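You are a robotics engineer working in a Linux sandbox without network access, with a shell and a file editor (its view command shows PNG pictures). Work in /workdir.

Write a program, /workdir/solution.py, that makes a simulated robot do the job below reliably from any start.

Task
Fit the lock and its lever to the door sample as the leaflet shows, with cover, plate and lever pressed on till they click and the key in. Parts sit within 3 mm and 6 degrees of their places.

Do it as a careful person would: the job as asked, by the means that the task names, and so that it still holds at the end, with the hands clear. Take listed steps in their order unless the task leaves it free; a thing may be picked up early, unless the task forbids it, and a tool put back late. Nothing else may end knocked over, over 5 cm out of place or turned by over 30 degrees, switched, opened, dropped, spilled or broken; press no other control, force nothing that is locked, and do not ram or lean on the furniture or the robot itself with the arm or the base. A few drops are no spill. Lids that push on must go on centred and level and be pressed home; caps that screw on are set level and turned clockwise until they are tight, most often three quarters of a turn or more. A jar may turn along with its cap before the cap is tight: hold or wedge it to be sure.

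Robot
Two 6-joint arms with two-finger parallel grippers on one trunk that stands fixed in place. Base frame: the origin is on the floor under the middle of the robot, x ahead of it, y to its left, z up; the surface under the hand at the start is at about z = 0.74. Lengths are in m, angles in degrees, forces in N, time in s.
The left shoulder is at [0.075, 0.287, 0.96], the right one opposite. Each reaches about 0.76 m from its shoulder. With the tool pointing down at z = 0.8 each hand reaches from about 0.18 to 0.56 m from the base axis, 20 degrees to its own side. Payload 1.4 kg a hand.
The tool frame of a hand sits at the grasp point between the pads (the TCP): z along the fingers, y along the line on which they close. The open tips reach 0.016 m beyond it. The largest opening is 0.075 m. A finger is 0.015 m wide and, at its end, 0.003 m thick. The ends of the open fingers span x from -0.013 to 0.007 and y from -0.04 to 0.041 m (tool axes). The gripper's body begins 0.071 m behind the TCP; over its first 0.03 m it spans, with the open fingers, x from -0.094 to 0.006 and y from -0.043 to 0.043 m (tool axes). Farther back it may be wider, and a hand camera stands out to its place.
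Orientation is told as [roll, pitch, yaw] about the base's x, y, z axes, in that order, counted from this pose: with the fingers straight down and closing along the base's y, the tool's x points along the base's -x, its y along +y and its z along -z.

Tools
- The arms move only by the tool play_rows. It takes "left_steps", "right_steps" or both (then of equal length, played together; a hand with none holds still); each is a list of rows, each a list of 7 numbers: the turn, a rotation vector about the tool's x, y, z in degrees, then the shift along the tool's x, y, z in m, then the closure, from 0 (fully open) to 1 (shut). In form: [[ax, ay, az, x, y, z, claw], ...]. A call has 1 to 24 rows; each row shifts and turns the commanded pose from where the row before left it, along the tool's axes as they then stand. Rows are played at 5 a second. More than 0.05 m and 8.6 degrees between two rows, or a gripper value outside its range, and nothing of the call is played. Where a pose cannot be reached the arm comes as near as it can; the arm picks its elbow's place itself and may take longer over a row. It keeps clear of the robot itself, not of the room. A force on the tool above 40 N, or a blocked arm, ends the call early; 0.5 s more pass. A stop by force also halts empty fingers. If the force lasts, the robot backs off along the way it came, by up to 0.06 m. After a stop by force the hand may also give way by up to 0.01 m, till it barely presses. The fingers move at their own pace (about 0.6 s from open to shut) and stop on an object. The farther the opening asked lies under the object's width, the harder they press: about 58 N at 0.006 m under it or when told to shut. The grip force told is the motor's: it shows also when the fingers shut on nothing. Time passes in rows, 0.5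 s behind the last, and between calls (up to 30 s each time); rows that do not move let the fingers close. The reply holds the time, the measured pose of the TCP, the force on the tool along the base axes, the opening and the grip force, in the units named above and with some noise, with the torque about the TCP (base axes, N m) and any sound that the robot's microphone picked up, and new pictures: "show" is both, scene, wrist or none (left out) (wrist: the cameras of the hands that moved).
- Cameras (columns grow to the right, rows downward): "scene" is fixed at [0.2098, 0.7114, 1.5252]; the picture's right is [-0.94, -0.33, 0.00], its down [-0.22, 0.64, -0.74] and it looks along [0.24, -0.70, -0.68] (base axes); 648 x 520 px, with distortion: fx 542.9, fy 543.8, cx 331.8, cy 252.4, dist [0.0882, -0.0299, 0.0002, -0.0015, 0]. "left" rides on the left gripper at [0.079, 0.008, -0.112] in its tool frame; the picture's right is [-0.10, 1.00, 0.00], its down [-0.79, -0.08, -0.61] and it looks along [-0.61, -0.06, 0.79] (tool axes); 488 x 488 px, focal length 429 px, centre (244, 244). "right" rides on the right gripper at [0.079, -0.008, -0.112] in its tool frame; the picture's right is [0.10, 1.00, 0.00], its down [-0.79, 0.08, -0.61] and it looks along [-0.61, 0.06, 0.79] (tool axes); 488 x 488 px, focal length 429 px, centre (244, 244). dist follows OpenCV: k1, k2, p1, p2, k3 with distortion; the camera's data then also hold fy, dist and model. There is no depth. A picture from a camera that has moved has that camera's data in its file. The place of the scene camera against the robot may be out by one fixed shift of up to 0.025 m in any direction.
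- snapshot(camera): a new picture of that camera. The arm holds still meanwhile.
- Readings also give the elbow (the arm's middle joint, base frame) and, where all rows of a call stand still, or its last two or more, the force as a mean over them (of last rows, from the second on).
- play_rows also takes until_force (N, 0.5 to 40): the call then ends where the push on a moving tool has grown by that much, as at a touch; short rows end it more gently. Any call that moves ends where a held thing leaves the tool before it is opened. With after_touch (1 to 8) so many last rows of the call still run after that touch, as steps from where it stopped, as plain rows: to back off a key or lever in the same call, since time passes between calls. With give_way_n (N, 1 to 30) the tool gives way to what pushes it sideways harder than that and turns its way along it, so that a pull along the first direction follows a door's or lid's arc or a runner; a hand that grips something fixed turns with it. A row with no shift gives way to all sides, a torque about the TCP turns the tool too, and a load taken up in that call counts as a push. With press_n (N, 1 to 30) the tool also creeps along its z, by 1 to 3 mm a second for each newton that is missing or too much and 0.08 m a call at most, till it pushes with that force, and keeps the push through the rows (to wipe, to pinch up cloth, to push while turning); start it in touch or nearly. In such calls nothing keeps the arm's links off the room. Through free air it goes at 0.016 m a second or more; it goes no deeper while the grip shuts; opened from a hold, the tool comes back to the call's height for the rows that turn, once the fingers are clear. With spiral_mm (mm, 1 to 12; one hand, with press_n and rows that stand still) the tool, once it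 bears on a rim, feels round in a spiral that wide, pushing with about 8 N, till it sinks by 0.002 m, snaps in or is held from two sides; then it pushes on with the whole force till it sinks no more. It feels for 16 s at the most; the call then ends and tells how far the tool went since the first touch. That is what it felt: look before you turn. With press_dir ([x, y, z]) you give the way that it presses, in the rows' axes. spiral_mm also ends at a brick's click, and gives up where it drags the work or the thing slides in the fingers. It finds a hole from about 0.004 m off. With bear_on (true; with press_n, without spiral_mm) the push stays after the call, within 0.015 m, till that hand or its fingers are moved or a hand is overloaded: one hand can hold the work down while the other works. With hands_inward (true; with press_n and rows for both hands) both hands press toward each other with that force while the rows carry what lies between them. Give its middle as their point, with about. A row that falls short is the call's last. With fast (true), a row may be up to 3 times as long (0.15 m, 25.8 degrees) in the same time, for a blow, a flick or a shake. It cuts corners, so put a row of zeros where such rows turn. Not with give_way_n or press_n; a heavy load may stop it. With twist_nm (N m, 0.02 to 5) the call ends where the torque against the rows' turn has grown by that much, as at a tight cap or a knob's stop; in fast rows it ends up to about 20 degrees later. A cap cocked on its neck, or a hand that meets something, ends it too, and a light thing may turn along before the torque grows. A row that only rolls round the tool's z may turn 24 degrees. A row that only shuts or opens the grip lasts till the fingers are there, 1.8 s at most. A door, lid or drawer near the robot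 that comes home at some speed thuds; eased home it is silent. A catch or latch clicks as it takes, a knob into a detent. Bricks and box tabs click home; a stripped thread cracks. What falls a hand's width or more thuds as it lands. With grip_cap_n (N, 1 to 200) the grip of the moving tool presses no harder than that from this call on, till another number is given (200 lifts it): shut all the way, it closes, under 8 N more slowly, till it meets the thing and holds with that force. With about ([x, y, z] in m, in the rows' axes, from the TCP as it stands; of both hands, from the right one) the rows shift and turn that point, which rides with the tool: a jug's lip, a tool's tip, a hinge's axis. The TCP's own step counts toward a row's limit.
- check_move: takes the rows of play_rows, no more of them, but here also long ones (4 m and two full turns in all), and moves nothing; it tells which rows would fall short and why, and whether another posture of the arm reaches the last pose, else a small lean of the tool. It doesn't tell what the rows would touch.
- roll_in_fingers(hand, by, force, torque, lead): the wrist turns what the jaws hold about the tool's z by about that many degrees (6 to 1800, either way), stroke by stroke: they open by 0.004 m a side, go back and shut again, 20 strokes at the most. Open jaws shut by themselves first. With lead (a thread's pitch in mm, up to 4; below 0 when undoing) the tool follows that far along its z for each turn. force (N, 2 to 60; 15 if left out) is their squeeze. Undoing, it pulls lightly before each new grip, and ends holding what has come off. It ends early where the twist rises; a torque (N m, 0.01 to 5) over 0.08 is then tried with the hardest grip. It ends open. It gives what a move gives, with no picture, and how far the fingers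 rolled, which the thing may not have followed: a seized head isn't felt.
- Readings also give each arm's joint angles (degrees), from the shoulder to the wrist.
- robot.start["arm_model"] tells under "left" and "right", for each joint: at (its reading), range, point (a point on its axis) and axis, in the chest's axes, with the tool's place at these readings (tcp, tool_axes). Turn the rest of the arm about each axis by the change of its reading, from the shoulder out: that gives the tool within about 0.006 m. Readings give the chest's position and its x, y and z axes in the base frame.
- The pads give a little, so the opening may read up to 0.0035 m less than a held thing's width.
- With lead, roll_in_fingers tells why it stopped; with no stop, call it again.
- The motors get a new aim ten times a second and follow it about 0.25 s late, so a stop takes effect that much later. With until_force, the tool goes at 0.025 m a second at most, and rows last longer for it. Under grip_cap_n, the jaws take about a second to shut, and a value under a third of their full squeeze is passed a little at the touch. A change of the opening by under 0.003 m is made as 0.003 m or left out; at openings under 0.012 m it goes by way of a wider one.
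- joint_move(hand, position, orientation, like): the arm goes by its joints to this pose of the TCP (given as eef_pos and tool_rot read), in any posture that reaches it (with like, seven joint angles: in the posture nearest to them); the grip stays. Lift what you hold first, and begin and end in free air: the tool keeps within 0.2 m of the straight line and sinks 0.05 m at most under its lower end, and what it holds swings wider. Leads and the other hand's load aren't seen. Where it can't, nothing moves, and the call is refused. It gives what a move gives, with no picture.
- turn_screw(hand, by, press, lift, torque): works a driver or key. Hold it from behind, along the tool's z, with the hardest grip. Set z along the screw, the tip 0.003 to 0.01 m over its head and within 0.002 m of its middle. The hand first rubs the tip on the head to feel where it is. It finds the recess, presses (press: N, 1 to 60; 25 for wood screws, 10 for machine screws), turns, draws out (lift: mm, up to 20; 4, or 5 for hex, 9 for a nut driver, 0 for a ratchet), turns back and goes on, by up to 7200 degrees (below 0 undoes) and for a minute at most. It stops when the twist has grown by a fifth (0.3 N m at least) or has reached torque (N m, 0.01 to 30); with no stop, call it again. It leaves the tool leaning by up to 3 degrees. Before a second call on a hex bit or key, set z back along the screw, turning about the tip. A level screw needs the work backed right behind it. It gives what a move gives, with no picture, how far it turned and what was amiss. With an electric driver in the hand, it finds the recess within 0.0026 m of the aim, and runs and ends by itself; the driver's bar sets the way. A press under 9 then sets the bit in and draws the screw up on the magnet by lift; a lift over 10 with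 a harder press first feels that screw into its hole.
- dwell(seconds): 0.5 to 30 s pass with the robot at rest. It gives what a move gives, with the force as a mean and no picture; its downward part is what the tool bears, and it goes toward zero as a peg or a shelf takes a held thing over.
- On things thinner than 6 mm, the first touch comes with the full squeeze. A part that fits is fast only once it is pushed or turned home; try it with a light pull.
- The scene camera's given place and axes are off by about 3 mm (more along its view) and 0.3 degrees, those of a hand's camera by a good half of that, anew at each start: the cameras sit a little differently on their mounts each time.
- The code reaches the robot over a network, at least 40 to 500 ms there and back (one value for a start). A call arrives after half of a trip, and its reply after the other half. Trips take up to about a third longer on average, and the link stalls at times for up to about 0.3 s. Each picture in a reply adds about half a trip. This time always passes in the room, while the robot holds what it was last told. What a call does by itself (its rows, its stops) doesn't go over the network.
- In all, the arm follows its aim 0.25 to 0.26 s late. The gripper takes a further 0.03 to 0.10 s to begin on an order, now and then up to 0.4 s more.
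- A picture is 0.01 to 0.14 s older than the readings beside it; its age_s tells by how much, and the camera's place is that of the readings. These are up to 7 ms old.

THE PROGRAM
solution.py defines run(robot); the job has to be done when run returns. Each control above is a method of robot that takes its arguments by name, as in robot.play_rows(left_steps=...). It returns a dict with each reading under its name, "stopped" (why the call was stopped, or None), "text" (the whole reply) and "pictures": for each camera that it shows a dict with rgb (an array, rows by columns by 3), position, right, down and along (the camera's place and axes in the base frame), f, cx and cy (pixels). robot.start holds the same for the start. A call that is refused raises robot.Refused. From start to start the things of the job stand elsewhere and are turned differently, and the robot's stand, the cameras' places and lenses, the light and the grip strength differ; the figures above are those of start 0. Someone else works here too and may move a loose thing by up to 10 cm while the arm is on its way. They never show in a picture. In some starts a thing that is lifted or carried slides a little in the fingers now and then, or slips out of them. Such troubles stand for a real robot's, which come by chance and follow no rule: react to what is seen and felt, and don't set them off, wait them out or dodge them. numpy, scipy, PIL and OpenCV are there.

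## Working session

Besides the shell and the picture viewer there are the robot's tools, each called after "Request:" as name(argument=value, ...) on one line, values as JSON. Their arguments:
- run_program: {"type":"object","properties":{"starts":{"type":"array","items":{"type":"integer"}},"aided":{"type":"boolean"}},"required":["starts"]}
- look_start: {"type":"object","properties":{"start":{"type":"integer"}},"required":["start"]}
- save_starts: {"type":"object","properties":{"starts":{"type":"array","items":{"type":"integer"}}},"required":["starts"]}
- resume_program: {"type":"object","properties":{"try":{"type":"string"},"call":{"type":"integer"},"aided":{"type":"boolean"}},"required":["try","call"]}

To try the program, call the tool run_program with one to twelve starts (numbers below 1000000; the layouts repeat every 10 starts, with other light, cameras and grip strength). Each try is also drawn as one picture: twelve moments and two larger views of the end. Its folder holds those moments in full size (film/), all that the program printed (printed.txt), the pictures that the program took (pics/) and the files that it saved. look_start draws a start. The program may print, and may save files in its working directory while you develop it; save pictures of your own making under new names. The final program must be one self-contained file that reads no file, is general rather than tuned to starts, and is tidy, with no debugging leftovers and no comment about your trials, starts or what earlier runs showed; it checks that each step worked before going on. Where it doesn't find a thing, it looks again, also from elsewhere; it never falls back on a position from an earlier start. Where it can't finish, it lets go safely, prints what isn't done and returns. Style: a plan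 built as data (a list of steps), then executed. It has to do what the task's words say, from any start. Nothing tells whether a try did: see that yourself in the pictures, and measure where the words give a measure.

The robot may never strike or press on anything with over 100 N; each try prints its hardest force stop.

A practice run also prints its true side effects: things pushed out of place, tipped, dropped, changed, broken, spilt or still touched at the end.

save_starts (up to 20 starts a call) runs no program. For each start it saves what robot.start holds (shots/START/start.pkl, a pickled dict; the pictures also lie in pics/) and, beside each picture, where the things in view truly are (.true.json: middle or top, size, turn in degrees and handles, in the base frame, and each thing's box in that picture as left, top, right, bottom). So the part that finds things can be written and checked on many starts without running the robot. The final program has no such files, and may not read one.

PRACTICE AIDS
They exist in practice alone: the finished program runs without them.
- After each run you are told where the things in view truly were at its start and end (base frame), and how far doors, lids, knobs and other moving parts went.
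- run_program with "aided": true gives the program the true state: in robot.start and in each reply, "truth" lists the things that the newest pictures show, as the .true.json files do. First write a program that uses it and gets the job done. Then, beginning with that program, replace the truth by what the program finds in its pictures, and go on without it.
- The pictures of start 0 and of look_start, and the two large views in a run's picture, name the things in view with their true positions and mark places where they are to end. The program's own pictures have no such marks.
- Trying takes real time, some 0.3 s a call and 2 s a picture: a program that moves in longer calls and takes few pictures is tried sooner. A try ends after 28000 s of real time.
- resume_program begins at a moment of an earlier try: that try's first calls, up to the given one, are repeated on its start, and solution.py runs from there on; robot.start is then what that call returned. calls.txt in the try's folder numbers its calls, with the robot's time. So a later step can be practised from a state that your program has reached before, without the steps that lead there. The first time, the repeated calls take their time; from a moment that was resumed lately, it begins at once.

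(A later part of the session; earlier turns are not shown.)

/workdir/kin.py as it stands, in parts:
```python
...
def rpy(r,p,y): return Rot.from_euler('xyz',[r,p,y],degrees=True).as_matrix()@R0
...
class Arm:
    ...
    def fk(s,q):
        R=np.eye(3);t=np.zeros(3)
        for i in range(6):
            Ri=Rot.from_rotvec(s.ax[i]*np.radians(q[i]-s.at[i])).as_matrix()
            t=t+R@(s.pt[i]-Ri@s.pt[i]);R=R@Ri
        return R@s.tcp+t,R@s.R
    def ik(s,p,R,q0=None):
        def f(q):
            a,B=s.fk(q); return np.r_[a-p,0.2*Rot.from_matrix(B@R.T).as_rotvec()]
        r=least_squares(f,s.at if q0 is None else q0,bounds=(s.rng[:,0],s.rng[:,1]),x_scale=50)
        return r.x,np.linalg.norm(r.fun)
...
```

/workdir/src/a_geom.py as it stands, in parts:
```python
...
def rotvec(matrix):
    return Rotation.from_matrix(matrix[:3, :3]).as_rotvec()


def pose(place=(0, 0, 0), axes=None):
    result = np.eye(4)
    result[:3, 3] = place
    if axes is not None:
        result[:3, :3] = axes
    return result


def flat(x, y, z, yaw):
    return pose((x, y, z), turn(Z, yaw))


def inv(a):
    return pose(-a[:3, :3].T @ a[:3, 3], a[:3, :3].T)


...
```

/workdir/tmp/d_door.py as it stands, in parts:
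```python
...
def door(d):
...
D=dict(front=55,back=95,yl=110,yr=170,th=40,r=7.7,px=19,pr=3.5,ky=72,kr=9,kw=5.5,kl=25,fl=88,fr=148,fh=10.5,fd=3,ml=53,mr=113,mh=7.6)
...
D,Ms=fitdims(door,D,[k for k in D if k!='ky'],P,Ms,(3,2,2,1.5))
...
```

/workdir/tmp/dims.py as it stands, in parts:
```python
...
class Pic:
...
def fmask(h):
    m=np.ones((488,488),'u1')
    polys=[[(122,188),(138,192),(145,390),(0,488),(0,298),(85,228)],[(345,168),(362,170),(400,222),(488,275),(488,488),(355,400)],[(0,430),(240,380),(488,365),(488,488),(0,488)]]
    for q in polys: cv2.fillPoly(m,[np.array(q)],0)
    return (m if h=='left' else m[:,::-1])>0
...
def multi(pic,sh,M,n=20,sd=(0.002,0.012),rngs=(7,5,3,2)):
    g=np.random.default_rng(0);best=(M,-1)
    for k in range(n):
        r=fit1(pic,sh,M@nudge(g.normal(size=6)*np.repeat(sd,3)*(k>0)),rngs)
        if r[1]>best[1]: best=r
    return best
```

```bash
cd /workdir; cat > tmp/an1.py <<'E'
src=open('/workdir/tmp/d_door.py').read().split('ids=[')[0];exec(src)
from kin import Arm,rpy
D.update(front=55.1,back=94,yl=109.9,yr=169,th=39.6,r=7.7,pr=3.55,fl=88.5,fr=148.5,fh=10.6,fd=3.2,ml=53.1,mr=113.1)
sh=door(D)
st,log=pickle.load(open('runs/005_start0/log.pkl','rb'))
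W=pose((.5275,-.028,.805),rot(np.radians([-1.0,1.3,-1.3])));C0=None
Wt=flat(.532,-.023,.804,0)
for k,r in enumerate(log):
    T=pose(r['left_eef_pos'],rpy(*r['left_tool_rot']));s=''
    if 'pic' in r:
        p=Pic(r['pic']);p.mask=fmask('left')
        if r['left_gripper_width']<.07: p.mask[165:]=0
        if C0 is None: C0=inv(T)@p.T
        M,q=multi(p,sh,inv(p.T)@W,4);W=p.T@M
        a=p.T@inv(C0);b=Wt@inv(M)@inv(C0)
        if k==0: a0,b0=a,b
        s='cam%s true-cam%s %s q%.2f'%((1e3*(a-a0)[:3,3]).round(1),(1e3*(b-b0-a+a0)[:3,3]).round(1),np.degrees(rotvec(b@inv(b0)@a0@inv(a))).round(2),q)
    print('%-7s'%r['tag'],((T[:3,3]-[.53,-.02,.85])*1e3).round(1),r['left_force'],s)
E
python3 tmp/an1.py | sed 's/  */ /g'
```

```text
jm [-3.7 0.9 -4.3] [-3.4, 2.6, -0.5] cam[0. 0. 0.] true-cam[0. 0. 0.] [0. 0. 0.] q0.99
dwell [-3.8 0.9 -4. ] [-1.3, 0.4, -0.7] 
dwell [-3.7 0.9 -3.9] [-1.0, 0.1, -0.1] 
dwell [-3.7 0.8 -3.9] [-1.3, 2.3, -0.3] 
dwell [-3.6 0.8 -3.8] [-1.0, 0.5, -0.8] cam[ 0.2 -0.1 0.3] true-cam[ 0. 0.1 -0. ] [-0.01 0.01 -0.03] q0.97
zero [-3.8 1. -3.8] [-1.1, 0.1, 0.2] cam[ 0.3 -0.2 0.3] true-cam[0.1 0.2 0.1] [ 0. -0. 0.] q0.98
ax0 1 [ 0.3 -0.4 1.3] [5.3, -4.0, 0.5] cam[ 2.9 -3. 4.8] true-cam[0.8 0.9 0.3] [-0.11 -0.04 0.04] q0.94
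ax0 1 [ 0.3 -0.8 1.4] [-0.6, 1.0, -0.8] cam[ 4.1 -1.8 5.2] true-cam[-0.2 -0.4 0.3] [-0.06 -0.03 -0.05] q0.95
ax0 1 [ 1.1 -1.4 1.9] [-2.1, 1.3, 0.2] cam[ 4.9 -2.3 6.1] true-cam[-0.3 -0.5 0.5] [-0.02 -0.01 -0.03] q0.95
ax0 1 [ 3.1 -2.5 2.5] [-1.6, 1.5, 1.0] cam[ 7. -3.5 6.7] true-cam[-0.4 -0.5 0.3] [-0.03 -0.01 0.01] q0.96
ax0 1 [ 3.4 -2. 2.5] [-2.2, 0.0, 0.1] cam[ 7.3 -3. 6.7] true-cam[-0.5 -0.5 0.4] [ 0.02 -0.01 0.07] q0.96
ax0 1 [ 5.2 -2.1 2.4] [-2.4, 1.0, 0.2] cam[ 9. -3.1 6.5] true-cam[-0.3 -0.6 0.3] [ 0.02 -0.01 0.03] q0.98
ax0 -1 [ 3.6 -1.1 -0.6] [1.6, -0.6, 0.6] cam[ 7.4 -2.1 3.6] true-cam[-0.1 -0.4 -0.1] [-0.01 -0.01 -0.02] q0.96
ax0 -1 [ 3.6 -0.2 -1. ] [7.0, -6.1, -1.0] cam[ 6.7 -1.7 2.6] true-cam[-0.1 -0.2 -0.3] [ 0.01 0.02 -0. ] q0.98
ax0 -1 [ 2.6 -0.8 -2. ] [1.5, -1.2, 0.2] cam[ 6.7 -1.7 2.5] true-cam[-0.1 -0.2 -0.2] [0. 0.01 0. ] q0.98
ax0 -1 [ 1.3 -0.3 -3.5] [1.2, -0.6, -0.6] cam[ 5.2 -1.3 0.4] true-cam[0.2 0.3 0.2] [-0.02 0.02 -0.03] q0.98
ax0 -1 [ 0.2 0.2 -4.6] [4.7, -4.7, -0.5] cam[ 3.6 -0.8 -1. ] true-cam[ 0.5 0.9 -0.3] [0.06 0.04 0.09] q0.99
ax0 -1 [-2.1 0.9 -5.5] [1.7, -1.3, -0.4] cam[ 1.7 0.2 -1.3] true-cam[ 0.9 0.9 -0. ] [0.03 0.01 0.11] q0.97
ax1 1 [-1.9 1.3 -5.7] [1.4, -0.6, -1.7] cam[ 2. 0.5 -1.3] true-cam[ 0.7 0.6 -0. ] [ 0.03 -0. 0.07] q0.98
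ax1 1 [-1.7 1.7 -5.4] [1.8, -1.8, -0.2] cam[ 2.1 1.1 -1.4] true-cam[ 0.4 0.2 -0. ] [0.03 0.02 0.02] q0.99
ax1 1 [-1.7 2.2 -5.7] [2.3, -0.8, 1.0] cam[ 2.1 1.6 -1.5] true-cam[ 0.1 -0. 0. ] [ 0.02 0.02 -0.02] q0.99
ax1 1 [-1.8 3.3 -5.9] [-3.0, 2.3, -0.1] cam[ 2.4 2.5 -1.7] true-cam[-0.2 -0.2 -0.1] [ 0.03 0.01 -0.07] q0.99
ax1 1 [-1.9 4.1 -4.4] [2.4, -2.1, 0.4] cam[ 1.9 3.2 -0.4] true-cam[-0.2 -0.3 0.1] [ 0.03 0.02 -0.06] q0.98
ax1 1 [-2.2 5.3 -4.6] [6.6, -5.0, -1.4] cam[ 1.4 4.3 -1. ] true-cam[-0.4 -0.5 -0.1] [ 0.02 0.03 -0.11] q0.98
ax1 -1 [-2.9 5.1 -5.1] [-0.4, 0.0, -0.3] cam[ 1.2 4.1 -1.1] true-cam[-0.2 -0.2 0.1] [ 0.03 0.01 -0.03] q0.98
ax1 -1 [-2.1 3.8 -3.5] [-0.5, 0.2, -1.0] cam[2. 2.9 0.7] true-cam[0.2 0.1 0.1] [-0.01 -0.01 -0.02] q0.98
ax1 -1 [-0.9 3. -1.6] [-0.8, 2.2, -0.1] cam[2.8 2.2 2.3] true-cam[0.4 0. 0.3] [-0.02 -0.02 -0.02] q0.97
ax1 -1 [-0.1 1.3 0.6] [-1.5, 1.5, 1.1] cam[3.9 0.4 5.3] true-cam[0.4 0.9 0.2] [ 0.02 -0.02 0.11] q0.96
ax1 -1 [0. 1. 1.1] [-1.5, 0.8, 0.5] cam[3.9 0. 5.5] true-cam[0.6 1.2 0.2] [-0.01 -0.01 0.08] q0.94
ax1 -1 [ 0.8 -0.1 3.4] [-2.3, 1.7, 0.5] cam[ 4.7 -1.2 7.7] true-cam[1.2 1.4 0.1] [-0.04 -0.05 0.14] q0.96
ax2 1 [ 0.6 -0.2 3.7] [-0.5, 0.4, -0.1] cam[ 4.5 -1.2 7.8] true-cam[1. 1.5 0.2] [ 0.01 -0. 0.22] q0.96
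ax2 1 [ 0.7 -0.2 3.5] [0.0, 0.1, 0.1] cam[ 4.5 -1.2 7.8] true-cam[1. 1.5 0.1] [ 0.01 -0. 0.21] q0.98
ax2 1 [0.1 0.3 3.8] [-2.2, 0.4, 0.8] cam[ 4.1 -0.7 7.9] true-cam[1. 1.2 0.4] [ 0.04 -0.01 0.18] q0.97
ax2 1 [0.2 0. 5. ] [-1.2, 1.8, 0.3] cam[ 4.2 -0.8 9.2] true-cam[1. 1.2 0.4] [ 0.01 -0.03 0.19] q0.95
ax2 1 [0.5 0. 6.6] [-1.4, 1.6, 0.1] cam[ 4.7 -1.1 10.9] true-cam[0.8 1.2 0.2] [-0. -0.07 0.19] q0.96
ax2 1 [ 0.6 -0.1 6.7] [-1.3, 1.6, -0.7] cam[ 4.7 -1.1 11. ] true-cam[0.9 1.2 0.2] [ 0.01 -0.06 0.18] q0.98
ax2 -1 [ 0.6 -0.1 6.7] [-0.8, 2.0, -1.1] cam[ 4.7 -1.1 11. ] true-cam[0.9 1.2 0.2] [ 0.01 -0.04 0.17] q0.96
ax2 -1 [ 0.1 -0.2 5.2] [-5.9, 3.9, -0.2] cam[ 4. -1. 9.9] true-cam[1. 1.1 0.2] [ 0. -0.05 0.18] q0.96
ax2 -1 [-0.6 -0.3 4.4] [-5.2, 4.1, -0.1] cam[ 3.6 -0.8 8.7] true-cam[1. 1.2 0.4] [-0. -0.04 0.17] q0.95
ax2 -1 [-0.1 0. 4.8] [0.3, -0.3, -0.2] cam[ 3.7 -0.9 8.9] true-cam[1. 1.2 0.3] [ 0.03 -0.02 0.24] q0.95
ax2 -1 [ 0. -0.1 4.2] [0.6, 0.4, 0.9] cam[ 3.9 -1.4 8.8] true-cam[1. 1.5 0.3] [-0.02 -0.05 0.16] q0.95
ax2 -1 [0. 0. 4.5] [1.8, 0.6, 1.3] cam[ 3.9 -1.4 8.8] true-cam[0.9 1.5 0.3] [ 0. -0.04 0.2 ] q0.95
claw [ 0.1 -0.5 3.5] [-0.6, 1.1, 0.2] cam[ 3.8 -1.3 7.6] true-cam[1.4 1.5 0.2] [-0.24 -0.05 0.01] q0.97
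claw [ 1. -0.5 2.3] [-2.1, 1.1, 0.3] cam[ 4.8 -1.3 6.6] true-cam[ 1.4 1.3 -0.1] [-0.21 -0.05 -0.03] q0.97
claw [0.5 0.1 0.4] [1.2, -0.4, -0.2] cam[ 4.6 -0.8 4.7] true-cam[ 1.2 1.1 -0.2] [-0.23 -0.01 -0.08] q0.97
claw [0.6 0.3 0.3] [0.1, -0.4, 0.0] cam[ 4.8 -0.6 4.6] true-cam[ 1. 0.9 -0.1] [-0.23 -0.05 -0.09] q0.97
touch [ 1.2 1.6 -0.3] [-0.8, 1.7, -0.6] cam[5. 0.7 4. ] true-cam[ 0.4 0.1 -0.1] [-0.15 -0.01 -0.17] q0.97
dwell [ 1.2 1.6 -0.3] [-0.1, 0.8, 0.3] cam[5.2 0.7 4. ] true-cam[ 0.3 0.1 -0.1] [-0.18 -0.05 -0.17] q0.97
push [ 0.8 2. -3.3] [0.5, 0.7, 0.6] cam[4.7 0.9 1. ] true-cam[ 0.3 0.3 -0.1] [-0.14 -0.06 -0.15] q0.95
push [ 1.7 1.6 -4.4] [-0.1, -0.8, 0.3] cam[ 5.7 0.5 -0.4] true-cam[0.1 0.1 0.3] [-0.1 0.03 -0.14] q0.97
push [ 1.2 1.8 -8.3] [1.0, 0.4, 0.8] cam[ 5.1 1.1 -3.8] true-cam[ 0.3 -0.4 -0. ] [ 0.26 -0.01 0.03] q0.99
push [ 1.6 0.9 -10.5] [0.3, 0.1, 0.2] cam[ 5.6 0. -6.4] true-cam[ 0.8 0. -0. ] [ 0.3 -0.1 -0.1] q0.94
push [ 1.7 1. -14.6] [-4.6, 3.1, 0.8] cam[ 6. 0.4 -10.5] true-cam[-0.1 0.1 0.8] [0.23 0.23 0.13] q0.97
back [ 1.6 1.7 -14.6] [-0.9, 0.4, -1.0] cam[ 5.1 0.9 -10.4] true-cam[0.2 0. 0.6] [0.37 0.27 0.28] q0.96
back [ 1.1 1.4 -13. ] [-0.3, 0.2, 0.4] cam[ 4.9 0.6 -8.5] true-cam[0.5 0.2 0.1] [0.32 0.16 0.21] q0.97
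back [ -0.5 2.9 -13. ] [-0.8, 0.8, -0.9] cam[ 3.5 2. -8.8] true-cam[0.3 0.1 0.2] [0.17 0.3 0.1 ] q0.99
back [ 0.5 2.1 -8.1] [-1.3, 0.1, 0.0] cam[ 4.4 1.3 -4.1] true-cam[ 0.5 -0.1 0.1] [0.38 0.08 0.13] q0.99
back [ 0.5 2.6 -5.7] [0.3, -0.9, -0.9] cam[ 4.3 1.5 -1.5] true-cam[ 0.5 -0. -0.3] [ 0.32 -0.02 -0.02] q0.97
back [ 0.1 3.1 -2.7] [0.6, -0.2, -0.6] cam[4. 2. 1.6] true-cam[ 0.3 0.1 -0.3] [-0.04 0.12 -0.11] q0.98
back [0.4 2.3 1.1] [4.4, -2.3, -0.8] cam[4.2 1.6 5.2] true-cam[ 0.5 0.3 -0.5] [-0.12 -0.03 -0.11] q0.96
press [ 2.4 1.1 -29.3] [0.4, -0.7, 5.3] cam[ 6. 0. -25.1] true-cam[-0.4 1. 1.4] [1.9 0.41 1.75] q0.93
dwell [ 2.3 1.1 -29.3] [0.7, -0.7, 4.0] cam[ 6. 0.1 -25.1] true-cam[-0.6 1. 1.4] [2.2 0.57 2.08] q0.92
press25 [ 2.4 0.9 -32.7] [-9.5, 4.8, 21.0] cam[ 6.4 -0.2 -28.4] true-cam[-0.6 0.5 4.1] [-1.4 -0.17 -1.18] q0.83
dwell [ 2.3 1. -32.6] [-9.6, 3.2, 19.5] cam[ 6.3 -0.2 -28.4] true-cam[-1. 1. 4.5] [1.54 0.14 1.46] q0.92
up [ 2.4 1.5 -30. ] [-2.8, 0.7, 6.6] cam[ 6.3 0.2 -26.3] true-cam[-0.7 0.2 2.1] [1.19 0.21 1.1 ] q0.86
```

```bash
cd /workdir; cat > solution.py <<'E'
import sys,pickle,numpy as np,time
sys.path.insert(0,'/workdir')
from kin import *
exec(open('/workdir/src/a_geom.py').read())
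np.set_printoptions(precision=2,suppress=True,linewidth=200)
def run(robot):
    st=robot.start;h='left';arm=Arm(st,h);t0=time.time()
    robot.joint_move(hand='right',position=[0.25,-0.42,1.0],orientation=[0,0,-20])
    T0=pose([0.53,-0.02,0.87],rpy(0,-32,-15));q0=arm.ik(T0[:3,3],T0[:3,:3])[0]
    S={'c':T0}
    def show(tag,r):
        T=pose(r[h+'_eef_pos'],rpy(*r[h+'_tool_rot']));q=np.array(r[h+'_joint angles'])[[0,1,3,4,5,6]]
        qc=arm.ik(S['c'][:3,3],S['c'][:3,:3],q0)[0]
        print('%-6s'%tag,r['time_s'],'err',((T-S['c'])[:3,3]*1e3).round(1),'q-qc',q-qc,'q',q-q0)
    def go(tag,Ts):
        rows=[]
        for T in Ts:
            d=inv(S['c'])@T;rows.append([*np.degrees(rotvec(d)),*d[:3,3],0]);S['c']=T
        r=robot.play_rows(left_steps=np.array(rows).tolist());show(tag,r)
    show('jm',robot.joint_move(hand=h,position=[0.53,-0.02,0.87],orientation=[0,-32,-15]))
    for i in range(6): go('zero24',[T0]*24)
    for i in range(6): go('zero1',[T0])
    F=lambda dq: pose(*arm.fk(q0+dq))@inv(pose(*arm.fk(q0)))@T0
    for s in (1,-1,1,-1):
        go('out',[F(s*np.ones(6)*k) for k in (1,2)]);go('in',[F(s*np.ones(6)*k) for k in (1,0)]);go('zero1',[T0])
    for s in (1,-1,1,-1):
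        go('out',[F(s*np.ones(6)*k) for k in (1,2)]);go('inslow',[F(s*np.ones(6)*k) for k in np.linspace(2,0,11)[1:]])
    for s in (1,-1,1,-1,1,-1):
        go('out',[F(s*np.ones(6)*k) for k in (1,2)]);go('dith',[F(s*np.ones(6)*(-1)**k*1.0*(1-k/12)) for k in range(13)])
    print(time.time()-t0)
E
```

```text
(no output)
```

Request:
run_program(starts=[0,3])

```text
start 0: the program ran to its end; ended at 97 s after 46 calls; force stops 0; side effects: none; picture: runs/006_start0/film.png
truly, at the start (base frame, m): mortise lock middle [0.563, 0.301, 0.771], turned -96.0 degrees; lock cylinder middle [0.272, -0.304, 0.774], turned 177.0 degrees; square spindle middle [0.561, -0.26, 0.791], turned -92.0 degrees; handle rose middle [0.631, -0.277, 0.769], turned -92.0 degrees; door key middle [0.558, -0.395, 0.772], turned -92.0 degrees; rose cover middle [0.426, 0.176, 0.745], turned -34.0 degrees; keyhole plate middle [0.38, 0.015, 0.744], turned 170.0 degrees; door lever middle [0.674, -0.398, 0.798], turned -92.0 degrees; fittings holder middle [0.599, -0.336, 0.768], turned -92.0 degrees
truly, at the end (base frame, m): mortise lock middle [0.563, 0.301, 0.771], turned -96.0 degrees; lock cylinder middle [0.272, -0.304, 0.774], turned 177.0 degrees; square spindle middle [0.561, -0.26, 0.791], turned -92.0 degrees; door key middle [0.558, -0.395, 0.772], turned -92.0 degrees; rose cover middle [0.426, 0.176, 0.745], turned -34.0 degrees; keyhole plate middle [0.38, 0.015, 0.744], turned 170.0 degrees; door lever middle [0.674, -0.398, 0.798], turned -92.0 degrees; door lock leaflet middle [0.835, 0.001, 0.873], turned -96.0 degrees; lock rest middle [0.573, 0.3, 0.752], turned -96.0 degrees; fittings holder middle [0.599, -0.336, 0.768], turned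 -92.0 degrees
.3 -0.1  4.7] q-qc [ 0.   -0.74  0.4  -0.31 -0.09 -0.02] q [ 0.   -0.74  0.4  -0.31 -0.09 -0.02]
zero1  54.6 err [0.1 0.3 4.8] q-qc [-0.1  -0.74  0.5  -0.21 -0.19 -0.12] q [-0.1  -0.74  0.5  -0.21 -0.19 -0.12]
out    55.7 err [1.8 0.1 5.5] q-qc [-0.2  -0.54 -0.2   0.09 -0.19 -0.12] q [1.8  1.46 1.8  2.09 1.81 1.88]
inslow 58.5 err [-0.5  0.5 -1.7] q-qc [ 0.    0.16  0.1  -0.01  0.21 -0.02] q [ 0.    0.16  0.1  -0.01  0.21 -0.02]
out    59.6 err [-2.7  0.8 -6.4] q-qc [0.1  0.36 0.4  0.19 0.11 0.18] q [-1.9  -1.64 -1.6  -1.81 -1.89 -1.82]
inslow 62.3 err [1.8 0.6 5.4] q-qc [-0.2  -0.94  0.8  -0.81  0.01 -0.02] q [-0.2  -0.94  0.8  -0.81  0.01 -0.02]
out    63.5 err [1.  0.5 4.4] q-qc [-0.1  -1.04  1.1  -1.01  0.01 -0.02] q [1.9  0.96 3.1  0.99 2.01 1.98]
inslow 66.2 err [-1.7  0.1 -4.6] q-qc [ 0.1   0.26  0.3  -0.11  0.11  0.08] q [ 0.1   0.26  0.3  -0.11  0.11  0.08]
out    67.5 err [-2.6 -1.  -3.8] q-qc [ 0.2   0.06  0.6  -0.21  0.11  0.18] q [-1.8  -1.94 -1.4  -2.21 -1.89 -1.82]
inslow 70.3 err [0.5 0.7 3. ] q-qc [-0.1  -0.34  0.1   0.09 -0.09 -0.02] q [-0.1  -0.34  0.1   0.09 -0.09 -0.02]
out    71.4 err [ 1.  -0.6  4.4] q-qc [ 0.   -0.84  0.9  -0.81  0.01 -0.22] q [2.   1.16 2.9  1.19 2.01 1.78]
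dith   74.9 err [-0.9 -0.6  2.1] q-qc [ 0.1  -0.44  0.4  -0.11  0.01 -0.12] q [ 0.1  -0.44  0.4  -0.11  0.01 -0.12]
out    76.1 err [-2.8  1.9 -9.4] q-qc [ 0.1   0.46  0.7  -0.01  0.41  0.18] q [-1.9  -1.54 -1.3  -2.01 -1.59 -1.82]
dith   79.4 err [-1.2  1.5  0.3] q-qc [ 0.   -0.64  1.1  -0.51  0.01 -0.02] q [ 0.   -0.64  1.1  -0.51  0.01 -0.02]
out    80.5 err [ 1.3 -1.1  4.7] q-qc [-0.1  -0.54  0.1  -0.31 -0.19 -0.02] q [1.9  1.46 2.1  1.69 1.81 1.98]
dith   83.9 err [-0.4  0.6  0.8] q-qc [ 0.    0.06 -0.2   0.39  0.11 -0.02] q [ 0.    0.06 -0.2   0.39  0.11 -0.02]
out    85.0 err [-2.3  2.1 -7.6] q-qc [ 0.1   0.26  0.9  -0.21  0.31  0.18] q [-1.9  -1.74 -1.1  -2.21 -1.69 -1.82]
dith   88.3 err [-1.5  1.1 -0.9] q-qc [ 0.   -0.44  1.1  -0.51  0.11 -0.02] q [ 0.   -0.44  1.1  -0.51  0.11 -0.02]
out    89.5 err [ 0.3 -0.1  4.2] q-qc [ 0.   -0.74  0.6  -0.31  0.01  0.18] q [2.   1.26 2.6  1.69 2.01 2.18]
dith   92.8 err [ 0.2 -0.6  3.2] q-qc [ 0.1  -0.34  0.1  -0.01  0.11  0.18] q [ 0.1  -0.34  0.1  -0.01  0.11  0.18]
out    93.9 err [-2.6 -0.6 -9.6] q-qc [ 0.2   1.06 -0.2   0.39  0.11  0.28] q [-1.8  -0.94 -2.2  -1.61 -1.89 -1.72]
dith   97.3 err [-1.1  1.4 -0.4] q-qc [-0.1  -0.34  0.6  -0.11  0.01 -0.12] q [-0.1  -0.34  0.6  -0.11  0.01 -0.12]
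52.86072611808777

start 3: the program ran to its end; ended at 109 s after 46 calls; force stops 0; side effects: none; picture: runs/006_start3/film.png
truly, at the start (base frame, m): mortise lock middle [0.61, 0.215, 0.771], turned -94.0 degrees; lock cylinder middle [0.596, -0.238, 0.774], turned -128.0 degrees; square spindle middle [0.437, -0.283, 0.791], turned -88.0 degrees; handle rose middle [0.507, -0.295, 0.769], turned -88.0 degrees; door key middle [0.441, -0.418, 0.772], turned -88.0 degrees; rose cover middle [0.458, 0.278, 0.745], turned 146.0 degrees; keyhole plate middle [0.344, -0.101, 0.744], turned -118.0 degrees; door lever middle [0.558, -0.414, 0.798], turned -88.0 degrees; fittings holder middle [0.479, -0.356, 0.768], turned -88.0 degrees
truly, at the end (base frame, m): mortise lock middle [0.61, 0.215, 0.771], turned -94.0 degrees; lock cylinder middle [0.596, -0.238, 0.774], turned -128.0 degrees; square spindle middle [0.437, -0.283, 0.791], turned -88.0 degrees; handle rose middle [0.507, -0.295, 0.769], turned -88.0 degrees; door key middle [0.441, -0.418, 0.772], turned -88.0 degrees; rose cover middle [0.458, 0.278, 0.745], turned 146.0 degrees; keyhole plate middle [0.344, -0.101, 0.744], turned -118.0 degrees; door lever middle [0.558, -0.414, 0.798], turned -88.0 degrees; lock rest middle [0.62, 0.215, 0.752], turned -94.0 degrees; door lock leaflet middle [0.777, -0.168, 0.873], turned -91.0 degrees; fittings holder middle [0.479, -0.356, 0.768], turned -88.0 degrees
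err [ 0.8 -1.1  6.2] q-qc [ 0.   -0.85  0.51 -0.53 -0.2  -0.11] q [ 0.   -0.85  0.51 -0.53 -0.2  -0.11]
zero1  60.7 err [ 0.8 -0.8  5.9] q-qc [ 0.   -0.85  0.51 -0.53 -0.2  -0.01] q [ 0.   -0.85  0.51 -0.53 -0.2  -0.01]
out    62.3 err [ 0.5 -0.4  2.9] q-qc [-0.1  -0.45  0.41 -0.33 -0.3  -0.01] q [1.9  1.55 2.41 1.67 1.7  1.99]
inslow 65.4 err [-1.4 -0.3 -4. ] q-qc [0.2  0.45 0.01 0.07 0.4  0.39] q [0.2  0.45 0.01 0.07 0.4  0.39]
out    66.7 err [-2.2  2.  -7. ] q-qc [ 0.1   0.25  0.91 -0.23  0.6   0.09] q [-1.9  -1.75 -1.09 -2.23 -1.4  -1.91]
inslow 69.7 err [1.5 0.1 5.1] q-qc [-0.2  -0.55  0.01 -0.13 -0.3  -0.21] q [-0.2  -0.55  0.01 -0.13 -0.3  -0.21]
out    71.3 err [-1.  -0.3  1.2] q-qc [ 0.1  -0.45  0.61 -0.33 -0.1  -0.11] q [2.1  1.55 2.61 1.67 1.9  1.89]
inslow 74.3 err [-1.6 -0.1 -4.6] q-qc [ 0.1   0.35  0.21 -0.13  0.2   0.19] q [ 0.1   0.35  0.21 -0.13  0.2   0.19]
out    75.9 err [-0.7 -0.  -3.2] q-qc [ 0.1   0.45 -0.19  0.27  0.1   0.19] q [-1.9  -1.55 -2.19 -1.73 -1.9  -1.81]
inslow 78.9 err [0.7 0.8 1.7] q-qc [-0.2  -0.45  0.51 -0.43 -0.2  -0.11] q [-0.2  -0.45  0.51 -0.43 -0.2  -0.11]
out    80.3 err [ 1.3 -1.1  5.2] q-qc [-0.1  -0.65  0.31 -0.43 -0.5  -0.11] q [1.9  1.35 2.31 1.57 1.5  1.89]
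dith   83.9 err [-1.  -0.1 -0.4] q-qc [ 0.1  -0.35  0.91 -0.63  0.1   0.19] q [ 0.1  -0.35  0.91 -0.63  0.1   0.19]
out    85.3 err [-3.8  0.6 -8.8] q-qc [0.3  0.55 0.51 0.17 0.5  0.09] q [-1.7  -1.45 -1.49 -1.83 -1.5  -1.91]
dith   88.8 err [ 0.2 -0.6  2.6] q-qc [ 0.   -0.25  0.01 -0.03 -0.2   0.09] q [ 0.   -0.25  0.01 -0.03 -0.2   0.09]
out    90.2 err [0.1 0.7 1.3] q-qc [-0.2  -0.55  0.81 -0.63 -0.4  -0.31] q [1.8  1.45 2.81 1.37 1.6  1.69]
dith   93.8 err [ 0.7 -0.7  1.1] q-qc [ 0.   -0.05  0.01 -0.33 -0.    0.09] q [ 0.   -0.05  0.01 -0.33 -0.    0.09]
out    95.2 err [-1.8  1.4 -4.8] q-qc [0.   0.25 0.31 0.17 0.2  0.09] q [-2.   -1.75 -1.69 -1.83 -1.8  -1.91]
dith   98.8 err [-1.6  0.3 -0.5] q-qc [ 0.1  -0.35  0.71 -0.23 -0.    0.09] q [ 0.1  -0.35  0.71 -0.23 -0.    0.09]
out    100.2 err [ 0.3 -0.   4.8] q-qc [-0.1  -1.05  1.11 -0.83 -0.3  -0.01] q [1.9  0.95 3.11 1.17 1.7  1.99]
dith   103.8 err [-0.8  0.5 -1.9] q-qc [ 0.   -0.45  1.31 -1.03  0.1   0.19] q [ 0.   -0.45  1.31 -1.03  0.1   0.19]
out    105.3 err [-1.3 -0.6 -2.4] q-qc [ 0.2  -0.15  0.91 -0.63  0.4   0.39] q [-1.8  -2.15 -1.09 -2.63 -1.6  -1.61]
dith   108.9 err [-1.3 -0.6 -0.8] q-qc [ 0.2  -0.35  0.91 -0.73  0.2   0.09] q [ 0.2  -0.35  0.91 -0.73  0.2   0.09]
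57.175495624542236
```

```bash
cd /workdir; ls runs; sed 's/  */ /g; s/ q \[.*//' runs/*_start3/printed.txt
```

```text
002_start1
003_start0
004_start0
005_start0
006_start0
006_start3
jm 2.9 err [ 0.3 -1.9 -1.1] q-qc [ 0.1 0.25 -0.29 -0.13 -0.2 0.09]
zero24 8.7 err [ 1.1 -1.4 0.7] q-qc [ 0. 0.25 -0.49 -0.03 -0.3 0.09]
zero24 14.4 err [ 1.3 -1.2 0.9] q-qc [-0.1 0.25 -0.59 -0.03 -0.3 0.09]
zero24 20.2 err [ 1.3 -1.2 0.8] q-qc [-0.1 0.25 -0.59 0.07 -0.3 0.09]
zero24 25.9 err [ 1.3 -1.1 0.8] q-qc [-0.1 0.25 -0.59 0.07 -0.3 0.09]
zero24 31.8 err [ 1.3 -1.1 0.8] q-qc [-0.1 0.25 -0.59 0.07 -0.3 0.09]
zero24 37.6 err [ 1.2 -1.1 0.8] q-qc [-0.1 0.25 -0.59 0.07 -0.3 0.09]
zero1 38.8 err [ 1.2 -1.1 0.8] q-qc [-0.1 0.25 -0.59 0.07 -0.3 0.09]
zero1 40.0 err [ 1.2 -1.1 0.8] q-qc [-0.1 0.25 -0.59 0.07 -0.3 0.09]
zero1 41.1 err [ 1.2 -1.1 0.8] q-qc [-0.1 0.25 -0.59 0.07 -0.3 0.09]
zero1 42.3 err [ 1.2 -1.1 0.8] q-qc [-0.1 0.25 -0.59 0.07 -0.3 0.09]
zero1 43.5 err [ 1.2 -1.1 0.8] q-qc [-0.1 0.25 -0.59 0.07 -0.3 0.09]
zero1 44.8 err [ 1.2 -1.1 0.8] q-qc [-0.1 0.25 -0.59 0.07 -0.3 0.09]
out 46.2 err [0.8 1. 2.4] q-qc [-0.2 -0.45 0.41 -0.43 -0.3 -0.41]
in 47.6 err [-3.1 2.4 -9.4] q-qc [0. 0.65 0.61 0.07 0.1 0.19]
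zero1 48.7 err [-2.5 2.6 -8.6] q-qc [ 0. 0.55 0.61 -0.03 0.2 0.19]
out 50.1 err [-1.8 0.6 -4.7] q-qc [ 0.1 0.05 0.71 -0.33 0.2 -0.01]
in 51.6 err [1.1 1.1 2.2] q-qc [-0.2 -0.25 0.01 -0.03 -0. -0.11]
zero1 52.8 err [ 0. -0.9 2.9] q-qc [ 0.1 -0.15 -0.29 0.27 -0. -0.11]
out 54.2 err [ 1.7 -1.8 4.7] q-qc [ 0. -0.45 -0.09 -0.23 -0.3 0.09]
in 55.6 err [-2.1 -0.6 -4.3] q-qc [ 0.3 0.75 -0.59 0.67 0.4 0.29]
zero1 56.8 err [-1.9 -0.2 -4.8] q-qc [ 0.2 0.85 -0.69 0.77 0.4 0.29]
out 58.1 err [-1.4 0.1 -4.9] q-qc [ 0.2 0.65 -0.39 0.57 0.4 0.19]
in 59.5 err [ 0.8 -1.1 6.2] q-qc [ 0. -0.85 0.51 -0.53 -0.2 -0.11]
zero1 60.7 err [ 0.8 -0.8 5.9] q-qc [ 0. -0.85 0.51 -0.53 -0.2 -0.01]
out 62.3 err [ 0.5 -0.4 2.9] q-qc [-0.1 -0.45 0.41 -0.33 -0.3 -0.01]
inslow 65.4 err [-1.4 -0.3 -4. ] q-qc [0.2 0.45 0.01 0.07 0.4 0.39]
out 66.7 err [-2.2 2. -7. ] q-qc [ 0.1 0.25 0.91 -0.23 0.6 0.09]
inslow 69.7 err [1.5 0.1 5.1] q-qc [-0.2 -0.55 0.01 -0.13 -0.3 -0.21]
out 71.3 err [-1. -0.3 1.2] q-qc [ 0.1 -0.45 0.61 -0.33 -0.1 -0.11]
inslow 74.3 err [-1.6 -0.1 -4.6] q-qc [ 0.1 0.35 0.21 -0.13 0.2 0.19]
out 75.9 err [-0.7 -0. -3.2] q-qc [ 0.1 0.45 -0.19 0.27 0.1 0.19]
inslow 78.9 err [0.7 0.8 1.7] q-qc [-0.2 -0.45 0.51 -0.43 -0.2 -0.11]
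out 80.3 err [ 1.3 -1.1 5.2] q-qc [-0.1 -0.65 0.31 -0.43 -0.5 -0.11]
dith 83.9 err [-1. -0.1 -0.4] q-qc [ 0.1 -0.35 0.91 -0.63 0.1 0.19]
out 85.3 err [-3.8 0.6 -8.8] q-qc [0.3 0.55 0.51 0.17 0.5 0.09]
dith 88.8 err [ 0.2 -0.6 2.6] q-qc [ 0. -0.25 0.01 -0.03 -0.2 0.09]
out 90.2 err [0.1 0.7 1.3] q-qc [-0.2 -0.55 0.81 -0.63 -0.4 -0.31]
dith 93.8 err [ 0.7 -0.7 1.1] q-qc [ 0. -0.05 0.01 -0.33 -0. 0.09]
out 95.2 err [-1.8 1.4 -4.8] q-qc [0. 0.25 0.31 0.17 0.2 0.09]
dith 98.8 err [-1.6 0.3 -0.5] q-qc [ 0.1 -0.35 0.71 -0.23 -0. 0.09]
out 100.2 err [ 0.3 -0. 4.8] q-qc [-0.1 -1.05 1.11 -0.83 -0.3 -0.01]
dith 103.8 err [-0.8 0.5 -1.9] q-qc [ 0. -0.45 1.31 -1.03 0.1 0.19]
out 105.3 err [-1.3 -0.6 -2.4] q-qc [ 0.2 -0.15 0.91 -0.63 0.4 0.39]
dith 108.9 err [-1.3 -0.6 -0.8] q-qc [ 0.2 -0.35 0.91 -0.73 0.2 0.09]
57.175495624542236
```

```bash
cd /workdir
cat > solution.py <<'E'
import sys,pickle,numpy as np,time
sys.path.insert(0,'/workdir')
from kin import *
def run(robot):
    st=robot.start;log=[];t0=time.time()
    def go(h,r,az,z,pitch,pic=True):
        sg=1 if h=='left' else -1;a=np.radians(az)
        try: rr=robot.joint_move(hand=h,position=[0.06+r*np.cos(a),sg*(0.3+r*np.sin(a)),z],orientation=[0,-pitch,sg*az])
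        except robot.Refused as e: print('refused',h,r,az,z,pitch,e);return
        if pic: rec(h,rr)
    def rec(h,rr):
        rr=dict(rr);rr['hand']=h;rr['pic']=robot.snapshot(camera=h)['pictures'][h];log.append(rr)
    go('right',0.2,15,1.01,3,False)
    for h in ('left','right'):
        for v in [(0.2,-40,1.01,3),(0.33,-35,1.07,20),(0.42,-33,1.0,24),(0.33,8,1.07,20),(0.2,10,1.01,3)]: go(h,*v)
    for c in (0.3,0.6,0.85):
        rr=robot.play_rows(left_steps=[[0,0,0,0,0,0,c]]*3);rec('left',rr)
    pickle.dump((st,log),open('log.pkl','wb'));print(time.time()-t0)
E
```

```text
(no output)
```

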